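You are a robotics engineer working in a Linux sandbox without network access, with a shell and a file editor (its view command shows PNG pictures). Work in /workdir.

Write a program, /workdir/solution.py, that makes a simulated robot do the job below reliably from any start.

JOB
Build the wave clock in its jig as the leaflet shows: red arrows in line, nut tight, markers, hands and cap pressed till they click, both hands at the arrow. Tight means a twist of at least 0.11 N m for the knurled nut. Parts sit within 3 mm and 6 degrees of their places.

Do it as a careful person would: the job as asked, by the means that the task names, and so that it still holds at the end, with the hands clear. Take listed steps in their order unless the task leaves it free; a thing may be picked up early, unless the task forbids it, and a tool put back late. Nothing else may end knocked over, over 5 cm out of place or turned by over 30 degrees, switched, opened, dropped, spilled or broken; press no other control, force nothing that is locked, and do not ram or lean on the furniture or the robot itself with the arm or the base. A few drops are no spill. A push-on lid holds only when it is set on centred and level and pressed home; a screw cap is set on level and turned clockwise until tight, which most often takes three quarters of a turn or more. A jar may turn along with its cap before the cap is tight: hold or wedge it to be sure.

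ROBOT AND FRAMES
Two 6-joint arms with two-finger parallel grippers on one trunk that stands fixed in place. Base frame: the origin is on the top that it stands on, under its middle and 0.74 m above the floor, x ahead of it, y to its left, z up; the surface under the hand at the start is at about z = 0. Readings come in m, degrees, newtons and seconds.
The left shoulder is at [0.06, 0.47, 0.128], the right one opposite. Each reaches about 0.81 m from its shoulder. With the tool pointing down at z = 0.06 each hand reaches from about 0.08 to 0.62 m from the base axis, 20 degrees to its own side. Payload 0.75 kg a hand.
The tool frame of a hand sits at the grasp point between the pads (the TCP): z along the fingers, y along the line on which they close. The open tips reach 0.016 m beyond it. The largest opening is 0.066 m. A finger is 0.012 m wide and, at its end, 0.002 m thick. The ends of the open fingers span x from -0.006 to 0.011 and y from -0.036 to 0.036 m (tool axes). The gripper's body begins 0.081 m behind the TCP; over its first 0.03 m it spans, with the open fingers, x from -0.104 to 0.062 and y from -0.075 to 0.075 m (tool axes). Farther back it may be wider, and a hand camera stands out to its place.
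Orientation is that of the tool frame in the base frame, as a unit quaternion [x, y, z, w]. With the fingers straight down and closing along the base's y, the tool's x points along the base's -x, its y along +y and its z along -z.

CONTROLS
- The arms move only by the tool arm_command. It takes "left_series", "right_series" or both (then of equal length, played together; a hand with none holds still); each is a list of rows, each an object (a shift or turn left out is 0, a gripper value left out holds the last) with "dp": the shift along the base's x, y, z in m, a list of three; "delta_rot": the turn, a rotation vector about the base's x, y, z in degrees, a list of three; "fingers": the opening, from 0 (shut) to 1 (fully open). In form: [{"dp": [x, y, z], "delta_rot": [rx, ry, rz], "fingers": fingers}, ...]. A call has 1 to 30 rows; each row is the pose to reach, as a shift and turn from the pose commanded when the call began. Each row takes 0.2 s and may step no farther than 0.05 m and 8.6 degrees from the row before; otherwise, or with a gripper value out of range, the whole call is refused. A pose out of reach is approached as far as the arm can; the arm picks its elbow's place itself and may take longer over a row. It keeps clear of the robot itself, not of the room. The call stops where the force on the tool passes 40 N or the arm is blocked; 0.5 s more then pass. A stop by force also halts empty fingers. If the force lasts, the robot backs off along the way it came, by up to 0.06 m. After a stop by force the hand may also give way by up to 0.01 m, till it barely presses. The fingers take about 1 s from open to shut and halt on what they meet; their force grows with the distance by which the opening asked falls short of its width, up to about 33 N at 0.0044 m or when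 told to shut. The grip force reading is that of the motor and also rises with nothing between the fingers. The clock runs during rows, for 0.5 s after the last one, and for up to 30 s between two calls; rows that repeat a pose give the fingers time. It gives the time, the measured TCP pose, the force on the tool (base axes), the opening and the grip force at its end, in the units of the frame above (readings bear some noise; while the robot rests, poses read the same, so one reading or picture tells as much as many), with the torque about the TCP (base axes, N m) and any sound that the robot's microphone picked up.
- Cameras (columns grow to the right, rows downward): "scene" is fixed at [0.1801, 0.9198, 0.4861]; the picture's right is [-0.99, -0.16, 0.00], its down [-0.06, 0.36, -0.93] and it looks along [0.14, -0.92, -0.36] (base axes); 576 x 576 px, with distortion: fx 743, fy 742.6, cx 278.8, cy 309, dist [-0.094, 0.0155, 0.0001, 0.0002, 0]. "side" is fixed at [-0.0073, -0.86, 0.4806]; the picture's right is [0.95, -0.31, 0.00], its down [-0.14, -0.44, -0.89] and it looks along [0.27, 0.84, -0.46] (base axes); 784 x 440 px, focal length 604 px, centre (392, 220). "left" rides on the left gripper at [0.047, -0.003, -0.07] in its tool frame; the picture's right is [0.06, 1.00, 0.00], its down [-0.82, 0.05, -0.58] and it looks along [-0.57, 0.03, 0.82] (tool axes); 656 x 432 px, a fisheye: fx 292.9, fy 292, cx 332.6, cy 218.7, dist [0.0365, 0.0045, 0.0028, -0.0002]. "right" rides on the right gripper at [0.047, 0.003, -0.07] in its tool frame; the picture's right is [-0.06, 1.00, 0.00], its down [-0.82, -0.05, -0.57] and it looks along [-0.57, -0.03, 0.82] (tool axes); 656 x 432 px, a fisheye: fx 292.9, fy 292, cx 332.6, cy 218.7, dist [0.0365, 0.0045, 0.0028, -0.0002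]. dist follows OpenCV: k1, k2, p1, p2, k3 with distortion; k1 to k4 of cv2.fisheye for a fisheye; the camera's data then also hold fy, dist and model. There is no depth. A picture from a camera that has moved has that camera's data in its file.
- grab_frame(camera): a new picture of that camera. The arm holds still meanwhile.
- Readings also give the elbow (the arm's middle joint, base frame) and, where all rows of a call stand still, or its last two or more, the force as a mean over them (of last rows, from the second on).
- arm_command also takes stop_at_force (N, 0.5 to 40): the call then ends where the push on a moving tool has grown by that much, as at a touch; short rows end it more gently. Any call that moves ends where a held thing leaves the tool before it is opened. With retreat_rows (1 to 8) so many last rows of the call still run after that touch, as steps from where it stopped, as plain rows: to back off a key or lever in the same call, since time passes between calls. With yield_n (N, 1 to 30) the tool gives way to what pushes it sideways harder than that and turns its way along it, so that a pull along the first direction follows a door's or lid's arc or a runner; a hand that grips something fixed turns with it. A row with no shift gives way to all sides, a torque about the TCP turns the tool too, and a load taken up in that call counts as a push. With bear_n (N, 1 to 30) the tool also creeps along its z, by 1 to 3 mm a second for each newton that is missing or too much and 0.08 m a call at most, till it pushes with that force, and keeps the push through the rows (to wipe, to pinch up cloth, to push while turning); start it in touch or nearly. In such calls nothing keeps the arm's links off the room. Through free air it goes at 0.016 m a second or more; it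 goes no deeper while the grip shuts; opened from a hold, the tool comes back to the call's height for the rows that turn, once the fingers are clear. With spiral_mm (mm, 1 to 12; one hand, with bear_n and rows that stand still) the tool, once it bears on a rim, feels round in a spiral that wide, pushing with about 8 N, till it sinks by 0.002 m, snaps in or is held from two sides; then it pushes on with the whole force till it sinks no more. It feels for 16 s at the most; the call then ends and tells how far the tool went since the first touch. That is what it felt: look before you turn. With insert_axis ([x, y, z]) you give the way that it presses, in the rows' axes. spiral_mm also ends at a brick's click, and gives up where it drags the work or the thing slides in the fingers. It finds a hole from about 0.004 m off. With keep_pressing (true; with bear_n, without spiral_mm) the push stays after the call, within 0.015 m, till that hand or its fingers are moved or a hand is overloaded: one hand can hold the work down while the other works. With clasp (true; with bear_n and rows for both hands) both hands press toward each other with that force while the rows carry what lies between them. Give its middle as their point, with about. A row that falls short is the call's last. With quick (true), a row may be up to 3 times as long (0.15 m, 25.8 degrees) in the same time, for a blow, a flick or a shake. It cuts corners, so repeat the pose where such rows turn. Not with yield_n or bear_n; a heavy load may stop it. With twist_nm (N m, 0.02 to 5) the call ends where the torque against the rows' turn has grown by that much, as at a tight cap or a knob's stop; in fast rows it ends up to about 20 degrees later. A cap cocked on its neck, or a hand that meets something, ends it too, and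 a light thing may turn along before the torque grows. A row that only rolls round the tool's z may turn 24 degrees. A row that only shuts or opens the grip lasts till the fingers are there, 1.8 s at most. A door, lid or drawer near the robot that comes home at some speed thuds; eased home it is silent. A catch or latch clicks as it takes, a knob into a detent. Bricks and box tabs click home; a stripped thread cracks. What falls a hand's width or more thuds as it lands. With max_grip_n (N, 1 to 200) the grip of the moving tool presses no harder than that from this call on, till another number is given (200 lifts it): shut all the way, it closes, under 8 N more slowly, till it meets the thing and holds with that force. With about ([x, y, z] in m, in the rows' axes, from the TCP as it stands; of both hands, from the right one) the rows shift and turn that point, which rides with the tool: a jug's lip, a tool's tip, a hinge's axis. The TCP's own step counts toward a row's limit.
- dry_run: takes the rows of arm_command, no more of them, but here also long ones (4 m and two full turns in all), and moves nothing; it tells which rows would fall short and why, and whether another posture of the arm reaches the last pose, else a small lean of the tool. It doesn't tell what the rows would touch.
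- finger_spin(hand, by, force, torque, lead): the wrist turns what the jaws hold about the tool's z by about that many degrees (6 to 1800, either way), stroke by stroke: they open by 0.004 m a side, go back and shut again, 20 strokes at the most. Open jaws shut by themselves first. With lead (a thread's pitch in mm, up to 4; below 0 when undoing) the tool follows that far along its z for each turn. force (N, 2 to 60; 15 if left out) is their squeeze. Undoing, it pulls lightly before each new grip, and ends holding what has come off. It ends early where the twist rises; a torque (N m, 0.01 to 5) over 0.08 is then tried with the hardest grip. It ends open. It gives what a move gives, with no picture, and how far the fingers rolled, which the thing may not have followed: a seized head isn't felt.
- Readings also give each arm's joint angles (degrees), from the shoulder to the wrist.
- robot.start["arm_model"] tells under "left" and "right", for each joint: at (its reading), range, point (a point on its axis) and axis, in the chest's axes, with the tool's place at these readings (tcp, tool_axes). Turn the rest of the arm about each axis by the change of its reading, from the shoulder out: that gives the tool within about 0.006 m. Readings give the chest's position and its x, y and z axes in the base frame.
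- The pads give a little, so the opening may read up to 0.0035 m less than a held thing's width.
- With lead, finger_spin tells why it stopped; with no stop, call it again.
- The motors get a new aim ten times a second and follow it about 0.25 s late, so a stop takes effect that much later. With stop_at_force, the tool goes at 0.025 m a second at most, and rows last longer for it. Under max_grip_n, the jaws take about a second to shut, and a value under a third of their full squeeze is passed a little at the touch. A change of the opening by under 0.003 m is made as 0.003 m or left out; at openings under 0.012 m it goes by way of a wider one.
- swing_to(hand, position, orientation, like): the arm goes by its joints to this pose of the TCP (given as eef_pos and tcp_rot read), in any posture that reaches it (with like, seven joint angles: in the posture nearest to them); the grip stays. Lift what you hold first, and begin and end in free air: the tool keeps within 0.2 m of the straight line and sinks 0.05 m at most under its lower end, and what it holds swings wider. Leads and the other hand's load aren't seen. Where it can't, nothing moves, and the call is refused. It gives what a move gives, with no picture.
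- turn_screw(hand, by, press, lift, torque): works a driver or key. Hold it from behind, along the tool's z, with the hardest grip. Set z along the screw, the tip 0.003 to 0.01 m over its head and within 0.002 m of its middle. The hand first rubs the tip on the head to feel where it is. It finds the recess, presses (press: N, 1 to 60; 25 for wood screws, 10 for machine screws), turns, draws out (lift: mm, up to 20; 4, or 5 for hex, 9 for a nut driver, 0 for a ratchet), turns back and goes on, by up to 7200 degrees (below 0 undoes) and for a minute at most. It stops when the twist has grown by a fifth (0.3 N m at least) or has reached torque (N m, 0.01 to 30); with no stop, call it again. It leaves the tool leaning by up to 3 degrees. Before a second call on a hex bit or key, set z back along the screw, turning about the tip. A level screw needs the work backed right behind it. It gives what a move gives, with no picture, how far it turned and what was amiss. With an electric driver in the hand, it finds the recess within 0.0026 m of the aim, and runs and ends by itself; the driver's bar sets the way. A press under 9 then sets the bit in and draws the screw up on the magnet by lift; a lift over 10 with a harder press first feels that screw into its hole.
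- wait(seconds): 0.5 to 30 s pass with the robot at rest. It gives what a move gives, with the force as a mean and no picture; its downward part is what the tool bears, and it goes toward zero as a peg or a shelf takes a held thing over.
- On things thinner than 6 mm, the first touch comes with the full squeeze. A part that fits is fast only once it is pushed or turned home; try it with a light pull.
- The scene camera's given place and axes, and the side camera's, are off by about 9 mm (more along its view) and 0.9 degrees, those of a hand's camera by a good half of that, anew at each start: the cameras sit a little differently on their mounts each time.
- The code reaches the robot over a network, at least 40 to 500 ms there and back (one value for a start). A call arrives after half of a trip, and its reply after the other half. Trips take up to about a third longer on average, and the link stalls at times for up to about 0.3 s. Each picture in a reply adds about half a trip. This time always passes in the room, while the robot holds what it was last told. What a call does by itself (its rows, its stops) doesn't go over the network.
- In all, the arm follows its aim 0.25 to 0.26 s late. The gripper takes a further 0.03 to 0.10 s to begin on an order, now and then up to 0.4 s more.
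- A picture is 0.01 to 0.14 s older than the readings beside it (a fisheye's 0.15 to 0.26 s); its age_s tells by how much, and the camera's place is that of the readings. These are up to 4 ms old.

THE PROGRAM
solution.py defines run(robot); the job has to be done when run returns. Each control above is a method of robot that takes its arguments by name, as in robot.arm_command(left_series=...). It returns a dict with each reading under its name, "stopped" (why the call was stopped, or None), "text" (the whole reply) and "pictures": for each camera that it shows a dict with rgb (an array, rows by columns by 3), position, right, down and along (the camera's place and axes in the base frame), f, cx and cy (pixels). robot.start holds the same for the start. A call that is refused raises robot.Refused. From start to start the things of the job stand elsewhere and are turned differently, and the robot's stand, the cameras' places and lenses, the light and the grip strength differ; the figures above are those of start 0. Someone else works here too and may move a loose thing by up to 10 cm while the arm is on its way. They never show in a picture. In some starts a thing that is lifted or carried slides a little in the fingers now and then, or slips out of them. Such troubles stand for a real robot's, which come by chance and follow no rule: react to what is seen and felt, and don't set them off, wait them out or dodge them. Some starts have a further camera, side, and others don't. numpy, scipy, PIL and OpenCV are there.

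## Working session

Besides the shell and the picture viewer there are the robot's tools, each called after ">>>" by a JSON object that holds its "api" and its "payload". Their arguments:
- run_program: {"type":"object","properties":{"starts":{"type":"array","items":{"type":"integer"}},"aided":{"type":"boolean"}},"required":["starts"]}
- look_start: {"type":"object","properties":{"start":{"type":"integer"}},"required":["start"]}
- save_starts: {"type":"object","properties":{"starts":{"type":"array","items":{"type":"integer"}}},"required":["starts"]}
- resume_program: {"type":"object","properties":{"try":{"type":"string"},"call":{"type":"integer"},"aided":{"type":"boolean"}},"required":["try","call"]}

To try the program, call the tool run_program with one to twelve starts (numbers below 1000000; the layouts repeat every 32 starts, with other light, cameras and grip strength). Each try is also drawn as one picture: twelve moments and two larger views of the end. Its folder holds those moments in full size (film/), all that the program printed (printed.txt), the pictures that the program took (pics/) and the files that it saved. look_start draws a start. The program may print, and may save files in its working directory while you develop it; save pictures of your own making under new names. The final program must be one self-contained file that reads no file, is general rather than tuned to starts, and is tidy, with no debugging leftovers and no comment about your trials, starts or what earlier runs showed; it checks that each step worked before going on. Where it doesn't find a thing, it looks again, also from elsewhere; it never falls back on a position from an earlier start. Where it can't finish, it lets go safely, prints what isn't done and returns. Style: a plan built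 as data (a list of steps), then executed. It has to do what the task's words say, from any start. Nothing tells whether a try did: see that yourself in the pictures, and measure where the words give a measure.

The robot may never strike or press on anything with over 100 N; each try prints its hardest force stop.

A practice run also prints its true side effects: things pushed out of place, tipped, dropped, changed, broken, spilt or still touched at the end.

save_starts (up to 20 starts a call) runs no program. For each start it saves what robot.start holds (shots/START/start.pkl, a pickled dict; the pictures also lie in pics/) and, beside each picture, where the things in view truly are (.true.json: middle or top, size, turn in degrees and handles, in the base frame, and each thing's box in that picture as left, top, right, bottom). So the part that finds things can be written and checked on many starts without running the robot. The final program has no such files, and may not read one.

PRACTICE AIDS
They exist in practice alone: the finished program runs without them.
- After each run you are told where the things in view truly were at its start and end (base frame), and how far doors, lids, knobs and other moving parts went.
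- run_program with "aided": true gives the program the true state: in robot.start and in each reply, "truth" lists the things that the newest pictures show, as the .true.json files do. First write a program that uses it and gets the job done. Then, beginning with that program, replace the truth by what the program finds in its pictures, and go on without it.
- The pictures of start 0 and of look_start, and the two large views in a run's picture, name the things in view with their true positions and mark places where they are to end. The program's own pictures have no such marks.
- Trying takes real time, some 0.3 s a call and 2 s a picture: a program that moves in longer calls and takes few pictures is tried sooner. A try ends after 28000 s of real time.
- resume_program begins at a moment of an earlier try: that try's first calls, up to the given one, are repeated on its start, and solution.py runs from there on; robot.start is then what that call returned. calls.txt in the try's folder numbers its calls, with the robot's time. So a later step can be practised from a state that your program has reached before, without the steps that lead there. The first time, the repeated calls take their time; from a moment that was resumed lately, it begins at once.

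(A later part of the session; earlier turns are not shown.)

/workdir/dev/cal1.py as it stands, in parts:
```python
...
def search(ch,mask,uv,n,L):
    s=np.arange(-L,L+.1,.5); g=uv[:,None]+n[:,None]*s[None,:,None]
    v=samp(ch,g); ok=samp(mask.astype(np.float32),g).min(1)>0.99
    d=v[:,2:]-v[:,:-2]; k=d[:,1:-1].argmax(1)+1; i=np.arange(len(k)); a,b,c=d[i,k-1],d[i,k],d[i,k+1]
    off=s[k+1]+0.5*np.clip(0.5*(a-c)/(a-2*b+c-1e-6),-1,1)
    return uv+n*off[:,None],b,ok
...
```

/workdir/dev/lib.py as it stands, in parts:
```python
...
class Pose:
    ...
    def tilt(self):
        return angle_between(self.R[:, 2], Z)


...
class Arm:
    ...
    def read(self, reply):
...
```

```bash
cd /workdir; cat src/e_arm.py; tail -30 runs/057_start311/log.txt | cut -c1-200
```

```text
# ---------------------------------------------------------------- moving an arm

FULL_OPENING, TIP, PAD_MIDDLE = 0.066, 0.0156, 0.0033
# So many rows at rest let an arm come to a standstill before a picture.
STILL = 4
PINCH = np.array([PAD_MIDDLE, 0, TIP])
STIFFNESS = np.array([43, 265, 227, 78, 74, 10.4])
JOINT_RANGE = np.array([[-170, 170], [-95, 68], [20, 172], [-165, 165], [-100, 121], [-168, 168]])


class Setback(Exception):
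    """A step did not work out; it may be tried again."""


def in_range(q):
    return q is not None and bool(np.all((q > JOINT_RANGE[:, 0]) & (q < JOINT_RANGE[:, 1]))) and abs(q[4]) > 10


def joint_lag(side, q):
    """How far the joints trail their command: by weight, and by friction in either direction."""
    tool, points, axes = forward(side, q)
    weights = ((1, 0.35 * points[1] + 0.65 * points[2], 7.8), (2, (points[2] + points[3]) / 2, 7.8), (5, tool([0, 0, -0.12]), 7.4))
    load = sum((np.cross(at - points, -Z * weight) * axes).sum(1) * (np.arange(6) <= last) for last, at, weight in weights)
    return -load * [0, 0.146, 0.146, 0.8, 0.3, 0], np.array([0.1, 0.3, 0.19, 0.15, 0.22, 0.2]) + np.abs(load) * [0, 0.053, 0.05, 0.1, 0, 0]


def eased(count):
    """Fractions of a way that takes about count steps, slow at both ends."""
    speeds = np.ones(1) if count <= 1 else np.r_[0.45, np.ones(int(np.ceil(count - 1))), 0.5, 0.2]
    return np.cumsum(speeds) / speeds.sum()


class Arm:
    """One arm. Its poses are true ones: the calibration and the joints' lag are allowed for."""

    def __init__(self, robot, side, cal, clicks):
        self.robot, self.side, self.cal, self.clicks, self.load, self.other = robot, side, cal, clicks, None, None
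        self.read(robot.start)
        self.command = forward(side, self.q)[0].shifted(Z * 0.0053).turned(Y * -0.87)
        self.doubt, self.dead_ends = 1.0, []

    def read(self, reply):
        self.reply = reply
        self.width, self.force = reply[self.side + '_grip_width'], np.array(reply[self.side + '_contact_force'])
        told = Pose(reply[self.side + '_eef_pos'], Rotation.from_quat(reply[self.side + '_tcp_rot']).as_matrix())
        q = np.delete(np.array(reply[self.side + '_joint angles'], float), 2)
        tool, points, axes = forward(self.side, q)
        J = np.vstack([np.eye(6) / 0.04, np.radians(np.cross(axes, tool.p - points)).T / 0.00008, axes.T / 0.04])
        self.q = q + np.linalg.lstsq(J, np.r_[np.zeros(6), (told.p - tool.p) / 0.00008, turn_of(told.R @ tool.R.T) / 0.04], rcond=None)[0]

    @property
    def pose(self):
        return self.cal.tool(self.side, self.q)

    def joints(self, pose):
        return self.cal.joints(self.side, pose, self.q[4] > 0)

    def reaches(self, pose):
        return in_range(self.joints(pose))

    def way(self, start, goal, step=0.036):
        """Poses along the straight line; the wrist turns as its joints allow. None if some are out of reach."""
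        first, last = self.joints(start), self.joints(goal)
        if first is None or not in_range(last):
            return None
        swing = np.abs(last - first)[3:].max()
        poses = [start.towards(goal, part) for part in eased(max(norm(goal.p - start.p) / step, norm(turn_of(goal.R @ start.R.T)) / 6.5))]
        if swing > 60 or not all(map(self.reaches, poses[2:])):
            parts = eased(max(norm(goal.p - start.p) / step, swing / 6.5))
            poses = [Pose(start.p + part * (goal.p - start.p), self.cal.tool(self.side, first + part * (last - first)).R) for part in parts]
        return poses if all(map(self.reaches, poses[2:])) else None

    def within_limits(self, commands):
        """The commands, with more put in wherever a step would be too long for one row."""
        pieces = (int(max(norm(b.p - a.p) / 0.049, norm(turn_of(b.R @ a.R.T)) / 8.4)) + 1 for a, b in zip([self.command] + commands, commands))
        return [a.towards(b, (k + 1) / count) for a, b, count in zip([self.command] + commands, commands, pieces) for k in range(count)]

    def send(self, commands, opening=None, **options):
        rows = [{'dp': (c.p - self.command.p).tolist(), 'delta_rot': turn_of(c.R @ self.command.R.T).tolist()} for c in self.within_limits(commands)]
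        if opening is not None:
            rows = [dict(row, fingers=float(np.clip(opening / FULL_OPENING, 0, 1))) for row in rows]
        try:
            reply = self.robot.arm_command(**{self.side + '_series': rows}, **options)
        except self.robot.Refused as refusal:
            raise Setback(f'a move of the {self.side} arm was refused: {refusal}') from refusal
        self.command = commands[-1]
        self.note(reply, 'bear_n' in options)

    def note(self, reply, adrift=False):
        """Takes in a reply. After a call that steered itself, the commanded pose is guessed and then learnt anew."""
        self.read(reply)
        self.other.read(reply)
        self.listen(reply)
        self.cut_short = bool(reply['stopped']) or 'out of reach' in reply['text']
        if adrift or self.cut_short:
            self.command, self.doubt = forward(self.side, self.q + joint_lag(self.side, self.q)[0])[0], 1.0

    def listen(self, reply):
        """Notes each snap of a part going home as 1, and each pop of one coming out as -1."""
        self.clicks += [1 if sound == 'snap' else -1 for line in re.findall('heard:.*', reply['text']) for sound in re.findall('snap|pop', line)]

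    def commands_for(self, poses):
        """The commands that take the tool through these poses, and the one that then holds it still."""
        commands, before, way = [], self.q, np.zeros(6)
        for pose in poses:
            q = self.joints(pose)
            if q is None:
                raise Setback(f'the {self.side} arm cannot reach {pose.p.round(3)}')
            moving = np.abs(q - before) > [0.025, 0.04, 0.04, 0.08, 0.08, 0.15]
            way, before = np.where(moving, np.sign(q - before), way), np.where(moving, q, before)
            sag, friction = joint_lag(self.side, q)
            commands.append(forward(self.side, q + sag + way * friction)[0])
        return commands, forward(self.side, q + sag + 0.3 * way * friction)[0]

    def follow(self, poses, opening=None, rest=1, free=True, **options):
        """Moves through the poses. A move through free air also corrects the idea of the commanded pose."""
        commands, holding = self.commands_for(poses)
        commands = self.within_limits(commands + commands[-1:] * 2 + [holding] * rest)
        for k in range(0, len(commands), 30):
            self.send(commands[k:k + 30], opening, **options)
            if self.cut_short:
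                return False
        if free:
            miss = forward(self.side, self.q)[0], forward(self.side, self.joints(poses[-1]))[0]
            self.command = self.command.shifted(self.doubt * (miss[0].p - miss[1].p)).turned(self.doubt * turn_of(miss[0].R @ miss[1].R.T))
            self.doubt = max(0.25, self.doubt * 0.6)
        return True

    def go(self, *goals, step=0.036, **options):
        ways = [self.way(a, b, step) for a, b in zip((self.pose,) + goals, goals)]
        if None in ways:
            raise Setback(f'the {self.side} arm has no way to {goals[-1].p.round(3)}')
        if not self.follow(sum(ways, []), **options):
            if not self.reply['stopped']:
                self.dead_ends.append(self.pose)
            raise Setback(f'the {self.side} arm was stopped: {self.reply["stopped"] or "out of reach"}')

    def settle(self, goal, within=0.0006, height=0.0012, tries=6):
        """Corrects until the tool is within a level distance, and a height, of the goal."""
        for _ in range(tries):
            miss = self.pose.p - goal.p
            if norm(miss[:2]) < within and abs(miss[2]) < height:
                return
            self.go(goal)

    def lower(self, goal, most):
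        """Goes slowly down to the goal, and makes up for stopping short by aiming up to most below it."""
        self.go(goal, step=0.003, free=False)
        short = self.pose.p[2] - goal.p[2]
        if short > 0.001:
            self.go(goal.shifted(-Z * min(short, most)), step=0.003, free=False)

    def yielding(self, pose, force, at):
        """The pose to aim at so that the tool, kept at this pose by what it touches at the point at, exerts the force."""
        q = self.joints(pose)
        if q is None:
            raise Setback(f'the {self.side} arm cannot reach {pose.p.round(3)}')
        tool, points, axes = forward(self.side, q)
        return self.cal.tool(self.side, q + np.degrees((np.cross(tool(at) - points, force) * axes).sum(1) / STIFFNESS))

    def push(self, goal, forces, at):
        """Leans down on what the tool touches with one force after the other, such that it does not slide off the goal."""
        aims = [self.joints(self.yielding(goal, -Z * force, at)) for force in forces]
        self.send([forward(self.side, q + joint_lag(self.side, q)[0])[0] for q in aims])

    @property
    def twist(self):
        """The torque against a clockwise turn of the downward hand."""
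        return self.reply[self.side + '_ft_torque'][2]

    def fingers(self, opening, rows=3, **options):
        self.send([self.command] * rows, opening, **options)

    def look(self):
        reply = self.robot.grab_frame(camera=self.side)
        self.listen(reply)
        return Picture(self.side, reply['pictures'][self.side], self.q, self.width, self.cal)

    def view_of(self, target, distance, pitch=0.0, roll=0.0, yaw=0.0, off=18.0):
        """The tool pose from which the camera sees a target at a distance, off degrees from the fingers' direction."""
        R = attitude(bearing(target - SHOULDER[self.side]) + yaw, pitch, roll)
        return Pose(target - distance * R @ turn(-Y * off) @ Z - R @ MOUNT[self.side].p, R)
#1055   fit refit dial_shape d [0.1, 0.3, 0.2] [ 0.  -0.   0.1] sup 0.81/219 -> [349.3, 48.1, 55.2] yaw-0.0 tilt0.0
#1055   see red cap d [0.6, 0.6, 1.5] [349.7, 48.4, 81.6] yaw-0.0 tilt0.1 sup 0.98/83 dial [349.3, 48.1, 55.0] yaw-0.0 tilt0.0 jig yaw -0.0 cpu0.4
#1055 PRINT Setback: the red cap is not seen to sit right on its spindle.
#1055 RECOVER
#1059   examine red cap 0.94 [349.7, 48.4, 81.6] yaw-0.0 tilt0.1 d [-0.0, 0.0, 0.1]
#1059   plan_move red cap [349.7, 48.4, 81.6] yaw-0.0 tilt0.1 left gripyaw  lean 5/5 depth 2.5 to dial [349.3, 48.1, 80.1] yaw-45.0 tilt0.0 q [55. 30. 71.  0. 75.  7.] [55. 30. 71.  0. 75.  7.] cpu3.7
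#1062   fit take red cap d [0.1, 0.4, 0.0] [ 0.  0. -0.] sup 1.00/59 -> [349.8, 48.8, 81.6] yaw-0.0 tilt0.1
#1069   take w 0.011 cpu0.4
#1071   fit measure_load red cap d [-0.2, 0.1, 0.8] [-0.  0. -0.] sup 0.97/29 -> [-0.2, 0.1, 0.8]
#1071   fit refit dial_shape d [-0.0, 1.0, 0.4] [-0. -0. -0.] sup 0.63/43 -> [349.2, 49.1, 55.4] yaw-0.0 tilt0.0
#1073     peck [-0.1, -0.1, 1.9] [-0.  -0.2 -0. ] F [-0.6  1.8 -0.4] w 0.011
#1074     push12 [-0.2, -0.1, 1.7] [-0.1 -0.3 -0.1] F [ 1.1 -3.1 13. ] w 0.011
#1075     push20 [-0.2, -0.0, 1.5] [-0.1 -0.4 -0.1] F [ 0.5 -1.9 18.2] w 0.011
#1076     push26 [-0.5, 0.2, -0.2] [ 0.  -0.3 -0.1] F [ 4.7 -5.9 25.7] w 0.0108
#1077     push3 [-0.4, 0.1, 0.1] [-0.  -0.2 -0. ] F [-1.1  1.3  0.1] w 0.0108
#1078   fit measure_load red cap d [-0.0, -0.0, 2.3] [ 0. -0. -0.] sup 1.00/28 -> [-0.0, -0.0, 2.3]
#1078   let_go [348.9, 49.2, 82.5] yaw-45.1 tilt0.2 miss [-0.4, 0.1, 2.4]
#1086   fit refit dial_shape d [0.1, -1.1, 0.3] [ 0.   0.  -0.1] sup 0.79/216 -> [349.3, 48.0, 55.3] yaw-0.1 tilt0.0
#1086   see red cap d [0.0, -0.7, 1.6] [349.3, 48.4, 81.7] yaw-0.0 tilt0.2 sup 0.96/82 dial [349.3, 48.0, 55.0] yaw-0.1 tilt0.0 jig yaw -0.0 cpu0.6
#1090     push12 at [349.3, 46.5, 92.5] F [ 1.2  2.6 14.1]
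#1091     push20 at [349.1, 45.6, 91.9] F [-3.3 -6.3 16.8]
#1092     push26 at [349.5, 45.8, 91.8] F [ 3.4  6.  29.9]
#1093     push31 at [348.8, 45.3, 91.7] F [-1.1 -1.9 28.2]
#1094   NOTE right stopped in row 6 (right hand): the force on the tool passed its limit at 41 N (the readings are from after the stop); the commanded pose is now the measured one ['stopped in row 6 (
#1094     push35 at [349.7, 45.4, 93.2] F [ 0.4 -0.5  0.8]
#1095     push0 at [349.1, 46.1, 93.3] F [ -5.4 -10.1  -2. ]
#1096   press height 2.1 cpu0.2
#1100   fit refit dial_shape d [-0.1, 0.0, 0.3] [0.  0.  0.1] sup 0.81/219 -> [349.2, 48.0, 55.3] yaw-0.0 tilt0.0
#1100   see red cap d [-0.1, 0.4, 1.6] [349.2, 48.4, 81.7] yaw-0.0 tilt0.1 sup 0.95/82 dial [349.2, 48.0, 55.0] yaw-0.0 tilt0.0 jig yaw -0.0 cpu0.5
#1100 PRINT Setback: the red cap is not seen to sit right on its spindle.
```

```bash
cd /workdir; grep -n "STEP 2[5-8]" runs/056_start311/log.txt; awk '/STEP 25/,0' runs/056_start311/log.txt | cut -c1-200 | head -90
```

```text
306:#754 STEP 25 hour hand clicked on
322:#782 STEP 26 minute hand clicked on
338:#813 STEP 27 red cap clicked on
437:#983 STEP 28 clock looked over
#754 STEP 25 hour hand clicked on
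#758   fit refit board_shape d [0.0, -0.2, 0.2] [ 0. -0. -0.] sup 0.92/144 -> [431.9, -235.0, 0.2] yaw-90.7 tilt0.0
#758   examine hour hand 0.82 [457.0, -260.4, 16.5] yaw-90.9 tilt0.7 d [-0.1, -0.2, 0.1]
#758   plan_move hour hand [457.0, -260.4, 16.5] yaw-90.9 tilt0.7 right gripyaw [-0.91, -0.38, 0.16] lean 11/10 depth 1.5 to dial [350.5, 47.4, 63.7] yaw0.9 tilt0.0 q [ 32.  26.  92.  -8.  63. 106.] [
#760   fit take hour hand d [-0.0, 0.6, 0.0] [-0.   0.   0.4] sup 0.97/105 -> [456.9, -259.9, 16.5] yaw-90.5 tilt0.7
#763   take w 0.0122 cpu0.2
#766   fit measure_load hour hand d [-0.2, -0.1, 0.5] [-0.  -0.2 -0.2] sup 0.94/51 -> [-0.2, -0.1, 0.5]
#766   fit refit dial_shape d [-0.7, 0.4, 0.3] [-0.   0.  -1.1] sup 0.80/64 -> [349.7, 47.8, 55.3] yaw0.7 tilt0.0
#773     peck [-0.8, -0.7, 4.5] [-0.  -0.1 -0.1] F [1.9 3.4 0. ] w 0.0122
#774   NOTE right None ['heard: snap'] at [350.2, 47.9, 82.3] w 0.0122
#774     push12 [-0.5, -0.5, 0.5] [ 0.1 -0.2  0. ] F [3.7 6.6 9.1] w 0.0122
#775     push3 [-0.6, -0.7, 0.6] [-0.  -0.1 -0.1] F [4.  7.3 1.7] w 0.0122
#775   let_go [349.2, 47.1, 64.3] yaw-0.3 tilt0.1 miss [-0.6, -0.7, 0.6]
#782   fit refit dial_shape d [-0.5, -0.8, 0.2] [ 0.  -0.  -0.6] sup 0.78/220 -> [349.3, 47.0, 55.2] yaw0.1 tilt0.0
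#782   see hour hand d [-0.1, -0.4, -0.3] [349.6, 47.4, 63.4] yaw-0.6 tilt1.1 sup 0.84/181 dial [349.3, 47.0, 55.0] yaw0.1 tilt0.0 jig yaw -0.0 cpu1.3
#782 DONE 25 clock 1971.5
#782 STEP 26 minute hand clicked on
#786   fit refit board_shape d [0.2, -0.1, 0.3] [ 0.  -0.   0.1] sup 0.88/120 -> [432.1, -235.0, 0.3] yaw-90.5 tilt0.0
#786   examine minute hand 0.75 [458.4, -135.2, 16.4] yaw-90.8 tilt0.7 d [-0.2, 0.0, 0.2]
#786   plan_move minute hand [458.4, -135.2, 16.4] yaw-90.8 tilt0.7 right gripyaw [0.91, 0.38, 0.16] lean 11/10 depth 1.5 to dial [349.3, 47.0, 72.2] yaw0.0 tilt0.0 q [ 44.  42.  64.  -7.  77. -65.] [
#788   fit take minute hand d [-0.2, 0.8, 0.0] [0.  0.  0.3] sup 0.75/115 -> [458.3, -134.4, 16.4] yaw-90.6 tilt0.7
#795   take w 0.0122 cpu0.2
#797   fit measure_load minute hand d [0.1, 0.1, -2.0] [0.  0.4 0.3] sup 0.59/68 -> [0.1, 0.1, -2.0]
#797   fit refit dial_shape d [-0.2, 0.3, 0.4] [ 0.1 -0.  -0. ] sup 0.74/64 -> [349.1, 47.3, 55.4] yaw0.1 tilt0.1
#804     peck [-0.5, -0.8, 3.7] [-0.1 -0.1  0.2] F [-2.4 -4.9 -1.3] w 0.0122
#805   NOTE right None ['heard: snap'] at [343.0, 44.5, 89.9] w 0.0122
#805     push12 [-0.7, -0.6, -2.5] [-0.2  0.   0.2] F [-1.4 -3.1  5.1] w 0.0122
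#806     push3 [-0.6, -0.6, -2.3] [-0.2 -0.   0.2] F [4.2 8.5 4.5] w 0.0122
#806   let_go [348.5, 46.7, 69.9] yaw0.3 tilt0.2 miss [-0.6, -0.6, -2.3]
#813   fit refit dial_shape d [-0.1, -0.4, 0.4] [ 0.  -0.  -0.2] sup 0.82/231 -> [349.0, 46.9, 55.4] yaw-0.1 tilt0.0
#813   see minute hand d [0.2, 0.0, 0.5] [349.3, 47.4, 72.7] yaw-0.5 tilt1.3 sup 0.64/183 dial [349.0, 46.9, 55.0] yaw-0.1 tilt0.0 jig yaw -0.0 cpu1.3
#813 DONE 26 clock 2046.3
#813 STEP 27 red cap clicked on
#817   examine red cap 0.97 [550.5, -325.0, 0.1] yaw-0.0 tilt0.0 d [-0.1, -0.0, 0.0]
#817   plan_move red cap [550.5, -325.0, 0.1] yaw-0.0 tilt0.0 right gripyaw  lean 15/15 depth 1.5 to dial [349.0, 46.9, 80.1] yaw60.0 tilt0.0 q [16. 29. 91.  3. 43.  1.] [60. 40. 55.  3. 68.  1.] cpu1
#819   fit take red cap d [0.1, 0.3, -0.0] [-0.  0. -0.] sup 0.96/52 -> [550.6, -324.7, 0.1] yaw-0.0 tilt0.0
#824   take w 0.0108 cpu0.1
#826   fit measure_load red cap d [0.1, -0.0, 0.2] [ 0.   0.3 -0. ] sup 1.00/24 -> [0.1, -0.0, 0.2]
#826   fit refit dial_shape d [0.3, -0.4, 0.2] [-0.  0.  0.] sup 0.78/78 -> [349.4, 46.5, 55.2] yaw-0.1 tilt0.0
#833     peck [0.0, -0.9, 4.5] [ 0.3 -0.  -0. ] F [-3.4 -5.1  0.3] w 0.0108
#840     peck [-0.1, 0.6, 1.6] [-0.  -0.1 -0. ] F [1.4 1.5 1.3] w 0.0108
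#841     push12 [-0.2, 0.5, 1.1] [ 0.2 -0.1 -0.1] F [-0.5 -0.2 12.2] w 0.0108
#842     push20 [-0.4, 0.6, 0.8] [ 0.2 -0.1 -0. ] F [ 2.6  4.5 19.4] w 0.0108
#843     push26 [-0.9, -0.3, -2.4] [-0.3  0.1  0. ] F [ 5.   8.1 24.9] w 0.011
#844     push3 [-0.6, -0.2, -2.1] [-0.1  0.1  0. ] F [-0.7 -2.4  4. ] w 0.011
#845   fit measure_load red cap d [0.3, 0.0, 4.6] [-0.   0.4  0. ] sup 1.00/25 -> [0.3, 0.0, 4.6]
#845   let_go [348.9, 46.5, 82.6] yaw60.0 tilt0.5 miss [-0.4, 0.1, 2.6]
#852   fit refit dial_shape d [0.1, 0.2, 0.2] [ 0. -0.  0.] sup 0.82/220 -> [349.5, 46.7, 55.2] yaw-0.0 tilt0.0
#852   see red cap d [0.3, 0.4, 1.4] [349.7, 46.9, 81.5] yaw-0.0 tilt0.1 sup 0.98/84 dial [349.5, 46.7, 55.0] yaw-0.0 tilt0.0 jig yaw -0.0 cpu0.4
#856     push12 at [354.4, 49.3, 94.7] F [ 4.4 10.8 13.8]
#857     push20 at [354.2, 48.7, 93.9] F [ 4.1  8.3 21.4]
#858     push26 at [353.8, 48.5, 93.8] F [ 5.4 10.1 24.6]
#859     push31 at [353.3, 47.4, 93.3] F [ 1.6  1.7 27.9]
#860     push0 at [353.9, 48.7, 95.2] F [0.  1.2 1.7]
#861   press height 0.1 cpu0.2
#868     push12 at [437.4, 96.1, 65.8] F [-0.2  0.7 10.7]
#869     push20 at [437.3, 96.1, 65.7] F [-1.1  1.9 19. ]
#870     push26 at [437.3, 96.1, 65.7] F [ 2.1 -1.7 27.3]
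#871     push31 at [437.3, 96.1, 65.7] F [ 2.3 -3.4 35. ]
#872     push0 at [437.4, 96.2, 65.9] F [ 4.6 -4.   2.5]
#873   press height 0.2 cpu0.5
#877     push12 at [403.0, 130.9, 65.7] F [ 2.5 -2.3 13.6]
#878     push20 at [403.1, 130.9, 65.7] F [ 1.2 -1.7 20.4]
#879     push26 at [403.1, 130.9, 65.7] F [ 1.1 -2.2 28.8]
#880     push31 at [403.0, 131.0, 65.6] F [ 4.5 -4.9 33.2]
#881     push0 at [403.2, 130.1, 66.5] F [-1.3  1.8  0.5]
#882   press height 0.1 cpu0.2
#886     push12 at [306.3, 129.4, 65.4] F [ 2.8 -3.6 13.8]
#887     push20 at [306.2, 129.5, 65.3] F [ 1.2 -2.1 21.7]
#888     push26 at [306.2, 129.5, 65.4] F [ 2.2 -5.3 27.9]
#889     push31 at [306.2, 129.5, 65.3] F [ 2.2 -3.8 34. ]
#890     push0 at [306.2, 129.6, 65.5] F [ 0.1 -0.3 -0.6]
#891   press height -0.3 cpu0.2
#897     push12 at [270.8, 95.8, 65.7] F [ 0.  -0.1 11.8]
#898     push20 at [270.8, 95.9, 65.6] F [ 1.2 -2.8 21.1]
#899     push26 at [270.7, 95.9, 65.7] F [-0.7  1.4 26.4]
#900     push31 at [270.7, 95.9, 65.7] F [ 0.7 -1.2 33.3]
#901     push0 at [270.8, 95.9, 65.8] F [ 0.7 -1.6  1.1]
#902   press height 0.1 cpu0.2
#907     push12 at [271.1, -0.7, 65.8] F [ 1.4 -4.6 13.9]
#908     push20 at [271.1, -0.6, 65.8] F [ 1.1 -3.8 21.1]
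#909     push26 at [271.0, -0.5, 65.7] F [-1.6  2.6 23.9]
#910     push31 at [271.0, -0.5, 65.6] F [ 1.9 -6.3 32. ]
#911     push0 at [270.3, -0.4, 66.5] F [-2.4  6.3 -2. ]
#912   press height 0.1 cpu0.2
#916     push12 at [305.2, -38.9, 66.2] F [-0.5  1.  10.6]
#917     push20 at [305.2, -38.8, 66.2] F [-0.1  3.3 16.1]
#918     push26 at [305.0, -38.7, 66.2] F [ 5.  -9.  26.8]
#919     push31 at [305.0, -38.9, 66.1] F [ 5.2 -9.5 34.6]
#920     push0 at [305.2, -38.8, 66.4] F [-0.6  2.  -0.6]
```

```bash
cd /workdir; grep -n "snap\|pop" runs/056_start311/log.txt | cut -c1-160; ls runs/056_start311; cat dev/tr.py | head -150
```

```text
121:#417   NOTE left None ['heard: snap'] at [445.7, 46.3, 73.7] w 0.0161
134:#444   NOTE right None ['heard: snap'] at [349.5, -45.7, 73.0] w 0.0163
154:#480   NOTE left None ['heard: snap'] at [254.9, 46.5, 80.7] w 0.0
174:#518   NOTE left None ['heard: snap'] at [353.0, 142.6, 74.8] w 0.0163
189:#558   NOTE right None ['heard: snap'] at [430.6, -3.1, 74.3] w 0.011
205:#582   NOTE right None ['heard: snap'] at [396.1, -35.7, 73.2] w 0.0115
219:#601   NOTE right None ['heard: snap'] at [301.1, -31.9, 73.0] w 0.0115
234:#625   NOTE right None ['heard: snap'] at [266.1, 3.8, 72.3] w 0.0115
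250:#657   NOTE right None ['heard: snap'] at [266.8, 96.5, 75.2] w 0.0115
266:#681   NOTE right None ['heard: snap'] at [299.9, 126.7, 73.8] w 0.0108
287:#725   NOTE left None ['heard: snap'] at [397.9, 130.4, 72.4] w 0.0115
301:#750   NOTE right None ['heard: snap'] at [429.8, 93.4, 75.1] w 0.0115
315:#774   NOTE right None ['heard: snap'] at [350.2, 47.9, 82.3] w 0.0122
331:#805   NOTE right None ['heard: snap'] at [343.0, 44.5, 89.9] w 0.0122
calls.txt
ck_0.pkl
ck_1.pkl
ck_10.pkl
ck_11.pkl
ck_12.pkl
ck_13.pkl
ck_14.pkl
ck_15.pkl
ck_16.pkl
ck_17.pkl
ck_18.pkl
ck_19.pkl
ck_2.pkl
ck_20.pkl
ck_21.pkl
ck_22.pkl
ck_23.pkl
ck_24.pkl
ck_25.pkl
ck_26.pkl
ck_27.pkl
ck_28.pkl
ck_3.pkl
ck_4.pkl
ck_5.pkl
ck_6.pkl
ck_7.pkl
ck_8.pkl
ck_9.pkl
film
film.png
fits.pkl
log.txt
pics
printed.txt
replies.txt
solution.py
# practice harness: tracing, checkpoints
import sys,time,pickle,os,traceback,inspect as _i
import lib
from lib import *
from hx import Rec,mm,note
import dv
np.set_printoptions(precision=3,suppress=True,linewidth=190)
PEEK=False; LOG=None; FITS=[]; RB=None; JOB=None
def log(*a): print(f'#{RB.n if RB else 0}',*a,file=LOG,flush=True)
def ps(p): return f'{mm(p.p)} yaw{p.yaw:.1f} tilt{p.tilt:.1f}'
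def caller():
    f=sys._getframe(2)
    while f.f_code.co_name.startswith('<') or f.f_code.co_name in('tried','best_fit'): f=f.f_back
    return f.f_code.co_name
def install():
    fp,fs,look,nt=lib.fit_part,lib.fit_shape,Arm.look,Arm.note
    def keep(who,what,start,f,views):
        FITS.append((RB.n,who,what,f,[(p.call,p.side,c,p.width) for p,c in views]))
        log('  fit',who,getattr(what,'name',None) or getattr(what,'func',what).__name__,'d',mm(f.pose.p-start.p),turn_of(f.pose.R@start.R.T).round(1),'sup %.2f/%d'%(f.support,f.count),'->',ps(f.pose) if who!='measure_load' else mm(f.pose.p))
    def fit_part(kind,start,sigma,views,reach=0.004):
        f=fp(kind,start,sigma,views,reach); who=caller()
        if who not in('examine','see','take','measure_load'): keep(who,kind,start,f,views)
        return f
    bf=lib.best_fit
    def best_fit(kind,starts,sigma,views,reach=0.004):
        f=bf(kind,starts,sigma,views,reach); who=caller()
        if who=='see': FITS.append((RB.n,who,kind,f,[(p.call,p.side,c,p.width) for p,c in views]))
        else: keep(who,kind,starts[0],f,views)
        return f
    lib.best_fit=best_fit
    def fit_shape(shape,start,sigma,views,reach=0.004):
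        f=fs(shape,start,sigma,views,reach); keep(caller(),shape,start,f,views); return f
    lib.fit_part,lib.fit_shape=fit_part,fit_shape
    def look2(s): p=look(s); p.call=RB.n; return p
    Arm.look=look2
    def note2(s,reply,adrift=False):
        r=nt(s,reply,adrift); t=note(reply)
        if t or reply['stopped']: log('  NOTE',s.side,reply['stopped'],t,'at',mm(s.pose.p),'w',s.width)
        return r
    Arm.note=note2
    ex=Stock.examine
    def examine(s,k,pl,y,P,known=None):
        r=ex(s,k,pl,y,P,known)
        if r[1] and (r[0]>0.45 or known):
            FITS.append((RB.n,'examine',k,Fit(r[1],r[0],0),[(p.call,p.side,c,p.width) for p,c in s.best_views(P,k.middle(r[1]))]))
            if len(P)<3: log('  examine',k.name,'%.2f'%r[0],ps(r[1]),'d',known and mm(r[1].p-known.p))
        return r
    Stock.examine=examine
    def wrapm(cls,name,fmt):
        m=getattr(cls,name)
        def w(s,*a,**k):
            t=time.process_time(); r=m(s,*a,**k); log(' ',name,fmt(s,r,*a,**k),'cpu%.1f'%(time.process_time()-t)); return r
        setattr(cls,name,w)
    def fm(s,r,part,base,goals,final=True,taken_as=None):
        if not r: return f'{part.kind.name} {ps(part.pose)} {base} NONE'
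        arm,tool,l=r; g=s.places[base]@l.goal@l.held.inverse()
        return f'{part.kind.name} {ps(part.pose)} {arm.side}{" BALL" if taken_as else ""} gripyaw {(l.held.R[:,0].round(2)).tolist() if part.kind in HANDS else ""} lean {180-tool.tilt:.0f}/{180-g.tilt:.0f} depth {1000*(TIP-l.held(Z*part.kind.height/2)[2]):.1f} to {base} {ps(s.places[base]@l.goal)} q {arm.joints(tool).round()} {arm.joints(g).round()}'
    wrapm(Handler,'plan_move',fm)
    wrapm(Handler,'take',lambda s,r,arm,tool,l:f'w {arm.width}')
    wrapm(Handler,'press',lambda s,r,*a,**k:f'height {r*1000:.1f}')
    wrapm(Stock,'survey',lambda s,r,*a:str({k.name:s.missing(k) for k in KIT if s.missing(k)}))
    wrapm(Job,'plan_dial_move',lambda s,r:f'turn {r[2]} dial {ps(s.places["dial"])} q {s.left.joints(r[0]).round()} {s.left.joints(s.dial_over_seat(r[1],.011)).round()}')
    def miss(tag,arm):
        if JOB and arm.load and arm.load.part.kind is not DIAL:
            t=JOB.aim(arm); log('   ',tag,mm(arm.pose.p-t.p),turn_of(arm.pose.R@t.R.T).round(1),'F',arm.force,'w',arm.width)
            if PEEK and arm.load.part.kind in HANDS:
                h=arm.load.held; JOB.measure_load(arm,arm.look()); log('    peek',tag,ps(arm.pose@arm.load.held)); arm.load.held=h
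        else: log('   ',tag,'at',mm(arm.pose(PINCH)),'F',arm.force)
    pu,sd,fo,ru=Arm.push,Arm.send,Arm.follow,Job.rub
    def push(s,goal,forces,at): pu(s,goal,forces,at); miss('push%d'%forces[-1],s)
    def send(s,c,opening=None,**o):
        sd(s,c,opening,**o)
        if 'bear_n' in o: miss('spiral',s)
    def follow(s,*a,**k):
        r=fo(s,*a,**k); who=sys._getframe(1).f_code.co_name
        if who in('feel_for_seat','rub'): miss('peck' if who!='rub' else 'rub',s)
        return r
    Arm.push,Arm.send,Arm.follow=push,send,follow
    wrapm(Job,'see',lambda s,r,k,seat,*a:f'{k.name} d {mm(r.pose.p-seat.p)} {ps(r.pose)} sup {r.support:.2f}/{r.count} dial {ps(s.places["dial"])} jig yaw {s.places["jig"].yaw:.1f}')
    wrapm(Job,'nut_holds',lambda s,r,arm:f'{r} {arm.twist}')
    Job.recover=(lambda m:lambda s:(log('RECOVER'),m(s)))(Job.recover)
    lib.print=lambda *a:(log('PRINT',*a),print(f'#{RB.n}',*a))
    lg=Handler.let_go
    def let_go(s,arm,*a):
        if arm.load: log('  let_go',ps(arm.pose@arm.load.held),'miss',mm(arm.pose.p-s.aim(arm).p))
        return lg(s,arm,*a)
    Handler.let_go=let_go
def save(job,name):
    pics=job.cal.pictures; job.cal.pictures=[] if name!=2 else pics
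    for a in job.arms.values(): a.robot=None; a.reply={k:v for k,v in a.reply.items() if k!='pictures'}
    pickle.dump((RB.n,job),open(f'ck_{name}.pkl','wb')); job.cal.pictures=pics
    for a in job.arms.values(): a.robot=RB
def begin(robot,ck=None):
    global LOG,RB,JOB
    LOG=open('log.txt','w'); install()
    if ck:
        n,job=pickle.load(open(ck,'rb')); RB=Rec(robot,n)
        for a in job.arms.values(): a.robot=RB; a.read(robot.start); a.clicks=job.clicks
    else: RB=Rec(robot); job=Job(RB)
    JOB=job; return job
def end(job): job.cal.pictures=[]; pickle.dump((FITS,job.cal),open('fits.pkl','wb'))
def drive(robot,ck=None,only=range(99),hook=None):
    job=begin(robot,ck)
    try:
        if hook: hook(job)
        for k,(name,action) in enumerate(job.plan()):
            if k not in only: continue
            log('STEP',k,name); n=RB.n
            if not job.attempt(action): print('gave up at',k,name); break
            if RB.n>n: save(job,k); log('DONE',k,'clock',max(job.right.reply['clock'],job.left.reply['clock']))
        else: print('all done, call',RB.n)
        job.stand_down()
    except Exception: print(traceback.format_exc()[-900:])
    finally: end(job)
```

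```bash
cd /workdir; cat > tmp/capstat.py <<'E'
import re,glob,os
for d in sorted(glob.glob('runs/0[45]*_start*/log.txt')):
    L=open(d).read().split('\n')
    if not any('STEP 27' in l for l in L): continue
    step=None; out={}
    for i,l in enumerate(L):
        m=re.search(r'STEP (\d+)',l)
        if m: step=int(m.group(1))
        if 'heard: snap' in l:
            n=L[i+1]; m=re.search(r'(push\d+|peck|rub|spiral) (at )?.*F \[\s*(\S+)\s+(\S+)\s+(\S+?)\s*\]',n)
            out.setdefault(step,[]).append((m.group(1).replace('push','')+('t' if m.group(2) else '')) if m else '?')
    def last(k):
        s=[re.search(r'd \[(.*?)\].*tilt(\S+) sup',l) for l in L if 'see '+k in l]
        return ' '.join(x.group(1).split(',')[2].strip() for x in s[-2:])
    print(d[5:-8].ljust(13),' '.join('+'.join(out.get(k,['-'])) for k in range(13,25)).ljust(50),'|',*['+'.join(out.get(k,['-'])).ljust(4) for k in (25,26,27)],'| h',last('hour'),'| m',last('minute'),'| c',last('red cap'))
E
python3 tmp/capstat.py
```

```text
040_start34   12 peck 20 20 12 12 20 12 12 12 12 20              | 12   12   20t  | h -0.3 | m 0.6 | c 1.8 0.3
040_start36   12 12 12 12 12 spiral 12 12 spiral 20 20 12        | 12   12   20   | h 0.4 | m 0.2 | c 0.3
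040_start51   12 12 12 12 12 12 12 12 12 12 20 26                | 12   12   20   | h -0.2 | m -0.1 | c 0.2
040_start60   peck 20 12 12 20+20t 20 12 12 12 12 12 12          | 12   12   20   | h 0.0 | m 0.4 | c 0.5
041_start35   20 12 20 12 peck 12 peck 20 20 20 12 20            | 12   12   -    | h -0.1 | m -0.0 | c 
041_start38   20 peck 20 12 12 12 12 20 12 12 12 12              | 12   12   20   | h -0.1 | m -0.2 | c 0.0
041_start42   12 12 12 12 12 12 12 12 20 12 12 12                | 12   12   20   | h 0.1 | m 0.2 | c 0.2
041_start44   12 12 12 12 12 20 peck 12 20 12 20 12              | 12   20   20t  | h 0.6 | m 0.6 | c 1.3 0.3
041_start48   12 peck 12 12 12 12 12 peck 12 12 12 12            | 12   12   12   | h 0.4 | m 0.8 | c 0.5
041_start53   12 12 12 12 12 12 12 12 spiral 20 12 12            | 12   12   20   | h 0.9 | m 0.4 | c 0.6
042_start32   12 12 12 12 20 12 20 12 12 12 20 20                | 12   12   20   | h -0.0 | m 0.4 | c 0.5
042_start33   12 peck 12 20 12 12 12 12 12 peck 12 12            | 12   12   20   | h 0.2 | m 0.5 | c 0.5
042_start43   12 12 20 12 12 20 12 20 12 12 20 12                | 12   12   26t  | h 0.4 | m 0.8 | c 0.9 0.1
042_start50   12 peck 12 12 12 12 20 12 12 12 12 12              | 12   12   20   | h 1.1 | m 0.9 | c 0.1
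042_start57   peck peck 20 12 12 12 12 12 12 12 20 peck          | 20   12   20   | h 0.3 | m 0.4 | c 0.6
042_start58   12 12 peck 12 12 12 12 12 12 12 spiral 20          | 12   12   20   | h -0.2 | m 0.1 | c 0.1
042_start59   peck spiral 12 12 12 12 20 12 12 12 12 12          | 12   12   12   | h 0.1 | m 0.4 | c 0.5
042_start67   peck peck 12 12 20 peck 12 12 spiral peck 12 12    | 12   20   20   | h 0.0 | m -0.3 | c 0.4
042_start77   12 12 12 26+12t 12 peck 20 20 12 20 20 12          | 12   12   20   | h 1.0 | m -0.0 | c -0.1
042_start93   12 12 12 12 12 12 20 12 12 20 20 12                | rub  20t  20   | h 0.5 | m 1.1 0.3 | c 0.0
045_start130  12 12 peck 12 12 12 12 12 peck 12 12 12            | 20   12   12   | h 0.6 | m -0.2 | c 0.1
045_start132  12t 12 12 20 20 12 12 12 20 12 12 12               | 12   12t  20   | h 0.1 | m 0.9 -0.1 | c 0.3
045_start134  12 12 12 peck peck 12 20 12 20 12 20 12            | 12   12   0t   | h -0.2 | m 0.8 | c 1.7 0.5
045_start138  12 ? 12 12 20 12 20 12 12 12 20 20                 | 12   20   20   | h 0.8 | m 0.5 | c 0.7
045_start140  12 peck 12 12 12 12 12 12 12 12 12 12              | 12   20   20   | h -0.1 | m 0.1 | c 0.4
045_start144  12 12 12 12 12 12 12 peck 12 20 12 12              | 12   12   20   | h -0.2 | m 0.3 | c 0.3
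045_start147  spiral 12 12 12 12 12 20 12 12 20 12 20            | 12   20   26t  | h 0.6 | m 1.0 | c 1.2 0.3
045_start150  12 12 12 12 20 12 spiral 12 12 peck 12 12          | 12   12   20   | h 0.1 | m -0.1 | c 0.3
045_start151  12 peck 12 12 12 12 12 12 12 3 12 20               | 12   20t  20   | h 0.1 | m 1.0 0.3 | c 0.5
045_start152  12 12 20 12 12 12 12 12 spiral 12 12 20            | 12   20t  20   | h 0.3 | m 1.5 0.1 | c -0.1
045_start155  12 12 12 12 12 12 12 12 12 12 12 12                | 12   20   20   | h 0.2 | m 0.4 | c 0.2
053_start173  12 12 12 12 20 peck peck 20 12 12 20 12            | 12   12   26t  | h 0.1 | m 0.5 | c 2.0 0.3
053_start178  12 12 12 12 12 12 12 12 12 20 12 12                | 12   12   12   | h 0.4 | m 0.1 | c 0.5
053_start208  peck 12 12 12 12 12 12 12 12 12 12 20t             | 20   20   20   | h 0.6 | m 0.7 | c -0.0
053_start211  12 12 12 20 12 12 12 12 12 26 12 20                | 12   12   20t  | h -0.1 | m 0.7 | c 2.2 0.6
053_start222  12 12 12 12 12 12 12 12 12 12 peck 12              | 12   20   26t  | h 0.6 | m 0.7 | c 2.1 0.6
053_start241  12 20 12 12 peck 12 12 12 12 20 12 12              | 12   12   20   | h 0.2 | m 0.5 | c 0.5
053_start242  12 peck 12 peck 20 12 20 12 20 20 12 12            | 12   12   20   | h 0.8 | m 0.3 | c 0.8
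053_start269  12 peck ? 12 12 peck 20 peck 20 12 12t 12          | 12   20   26   | h -0.1 | m 0.1 | c -0.0
053_start276  ? 20 12 12 12 peck 12 12 12 20 20 12               | 12   12   20   | h 0.3 | m 0.5 | c 0.4
056_start300  12 peck 20 12 12 12t 12 12 12 12t 20 12            | 12   20   20   | h 0.6 | m -0.3 | c -0.1
056_start301  12 12 12 12 12 12 peck 12 12 12 12 12              | 12   20   20   | h 0.2 | m 0.7 | c 0.2
056_start302  12 12 12 20 12 12 12 12 12 12 12 12                | 12   12   20   | h 0.3 | m 0.7 | c 0.3
056_start303  20 12 12 12 12 12 12 12 20 12 12 12                | 12   20   26   | h 0.2 | m 0.1 | c 0.1
056_start304  12 12 12 12 12 12 12 12 12 12 20 12                | 12   12   20   | h 0.8 | m 0.5 | c 0.3
056_start305  12 12 12 12 12 12 12 12 12 12 12 12                | 12   12   26   | h 0.4 | m -0.1 | c 0.3
056_start306  ? 12 12 12 12 12 20 12 12 12 12 12                 | 12   12   26   | h -0.2 | m 0.2 | c 0.3
056_start307  12 peck 20 12 12 12 12 12 20 12 12t 20             | 12   12   26   | h 0.8 | m 0.2 | c 0.2
056_start308  12 12 12 12 20 12 12 12 12 12 12 12                | 12   12   20   | h 0.0 | m 0.2 | c 0.1
056_start309  12 12 12 12 20 12 12 12 12 peck 20 12              | 12   12   20   | h 0.1 | m 0.1 | c 0.6
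056_start310  12 12 12 12 12 12 12 12 12 12 12 20                | 12   12   26   | h -0.1 | m 0.4 | c 0.4
056_start311  12 12 12t 12 12 12 12 12 12 20 12 12               | 12   12   -    | h -0.3 | m 0.5 | c 1.4 1.6
057_start311  - - - - - - - - - - - -                            | -    -    -    | h  | m  | c 1.6 1.6
```

```bash
cd /workdir; grep -n "^HOUR\|^MINUTE\|^CAP\|^LARGE\|^SMALL\|^SHAFT\|def clock_hand\|def hand_kind" -A3 src/f_parts.py | cut -c1-220 | head -60; cat solution.py; cat dev/driver.py
```

```text
46:SHAFT = Kind('shaft', 'gold', 0.008, 0.0545, [drum(8, 16, 32), drum(5, 32, 41.5), drum(3, 41.5, 49.5), drum(1.6, 49.5, 54.5)])
47-MOVEMENT = Kind('clock movement', 'black', 0.056, 0.016, [np.vstack([prism(BODY, 2, 14), prism(0.96 * BODY, 0.3, 15.7)]), prism([(28, -10), (50, -10), (50, 10), (28, 10)], 1, 2), *SHAFT.solids], in_front=2)
48-RUBBER = round_part('rubber washer', 'black', 24, 3)
49-BRASS = round_part('brass washer', 'gold', 20, 2)
--
51:LARGE = round_part('large marker', 'gold', 17.5, 10, np.vstack([drum(7.4, -5, 0), drum(5.4, -6, 0)]), peg=6, bevel=0.5)
52:SMALL = round_part('small marker', 'black', 13.2, 10, np.vstack([drum(5.8, -5, 0), drum(4, -6, 0)]), peg=6, bevel=0.6)
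53:HOUR = round_part('hour hand', 'black', 13.9, 8, blade(56.5, 36.5, 6.7))
54:MINUTE = round_part('minute hand', 'black', 13.9, 8, blade(85, 55, 4.6))
55:CAP = Kind('red cap', 'red', 0.012, 0.008, [np.vstack([drum(12, 0, 8), drum(9, 0, 9.5), drum(3, 0, 11)])])
56-KIT = {MOVEMENT: 1, MINUTE: 1, HOUR: 1, RUBBER: 1, BRASS: 1, NUT: 1, CAP: 1, LARGE: 4, SMALL: 8}
57-HANDS = (HOUR, MINUTE)
58-POINTED = (MOVEMENT, *HANDS)
import sys; sys.path.insert(0,'/workdir/dev')
import tr
def run(robot):
    tr.drive(robot,'/workdir/runs/056_start311/ck_26.pkl',only=range(27,29))
import sys
sys.path.insert(0, '/workdir/dev')
import tr
def run(robot):
    tr.drive(robot)
```

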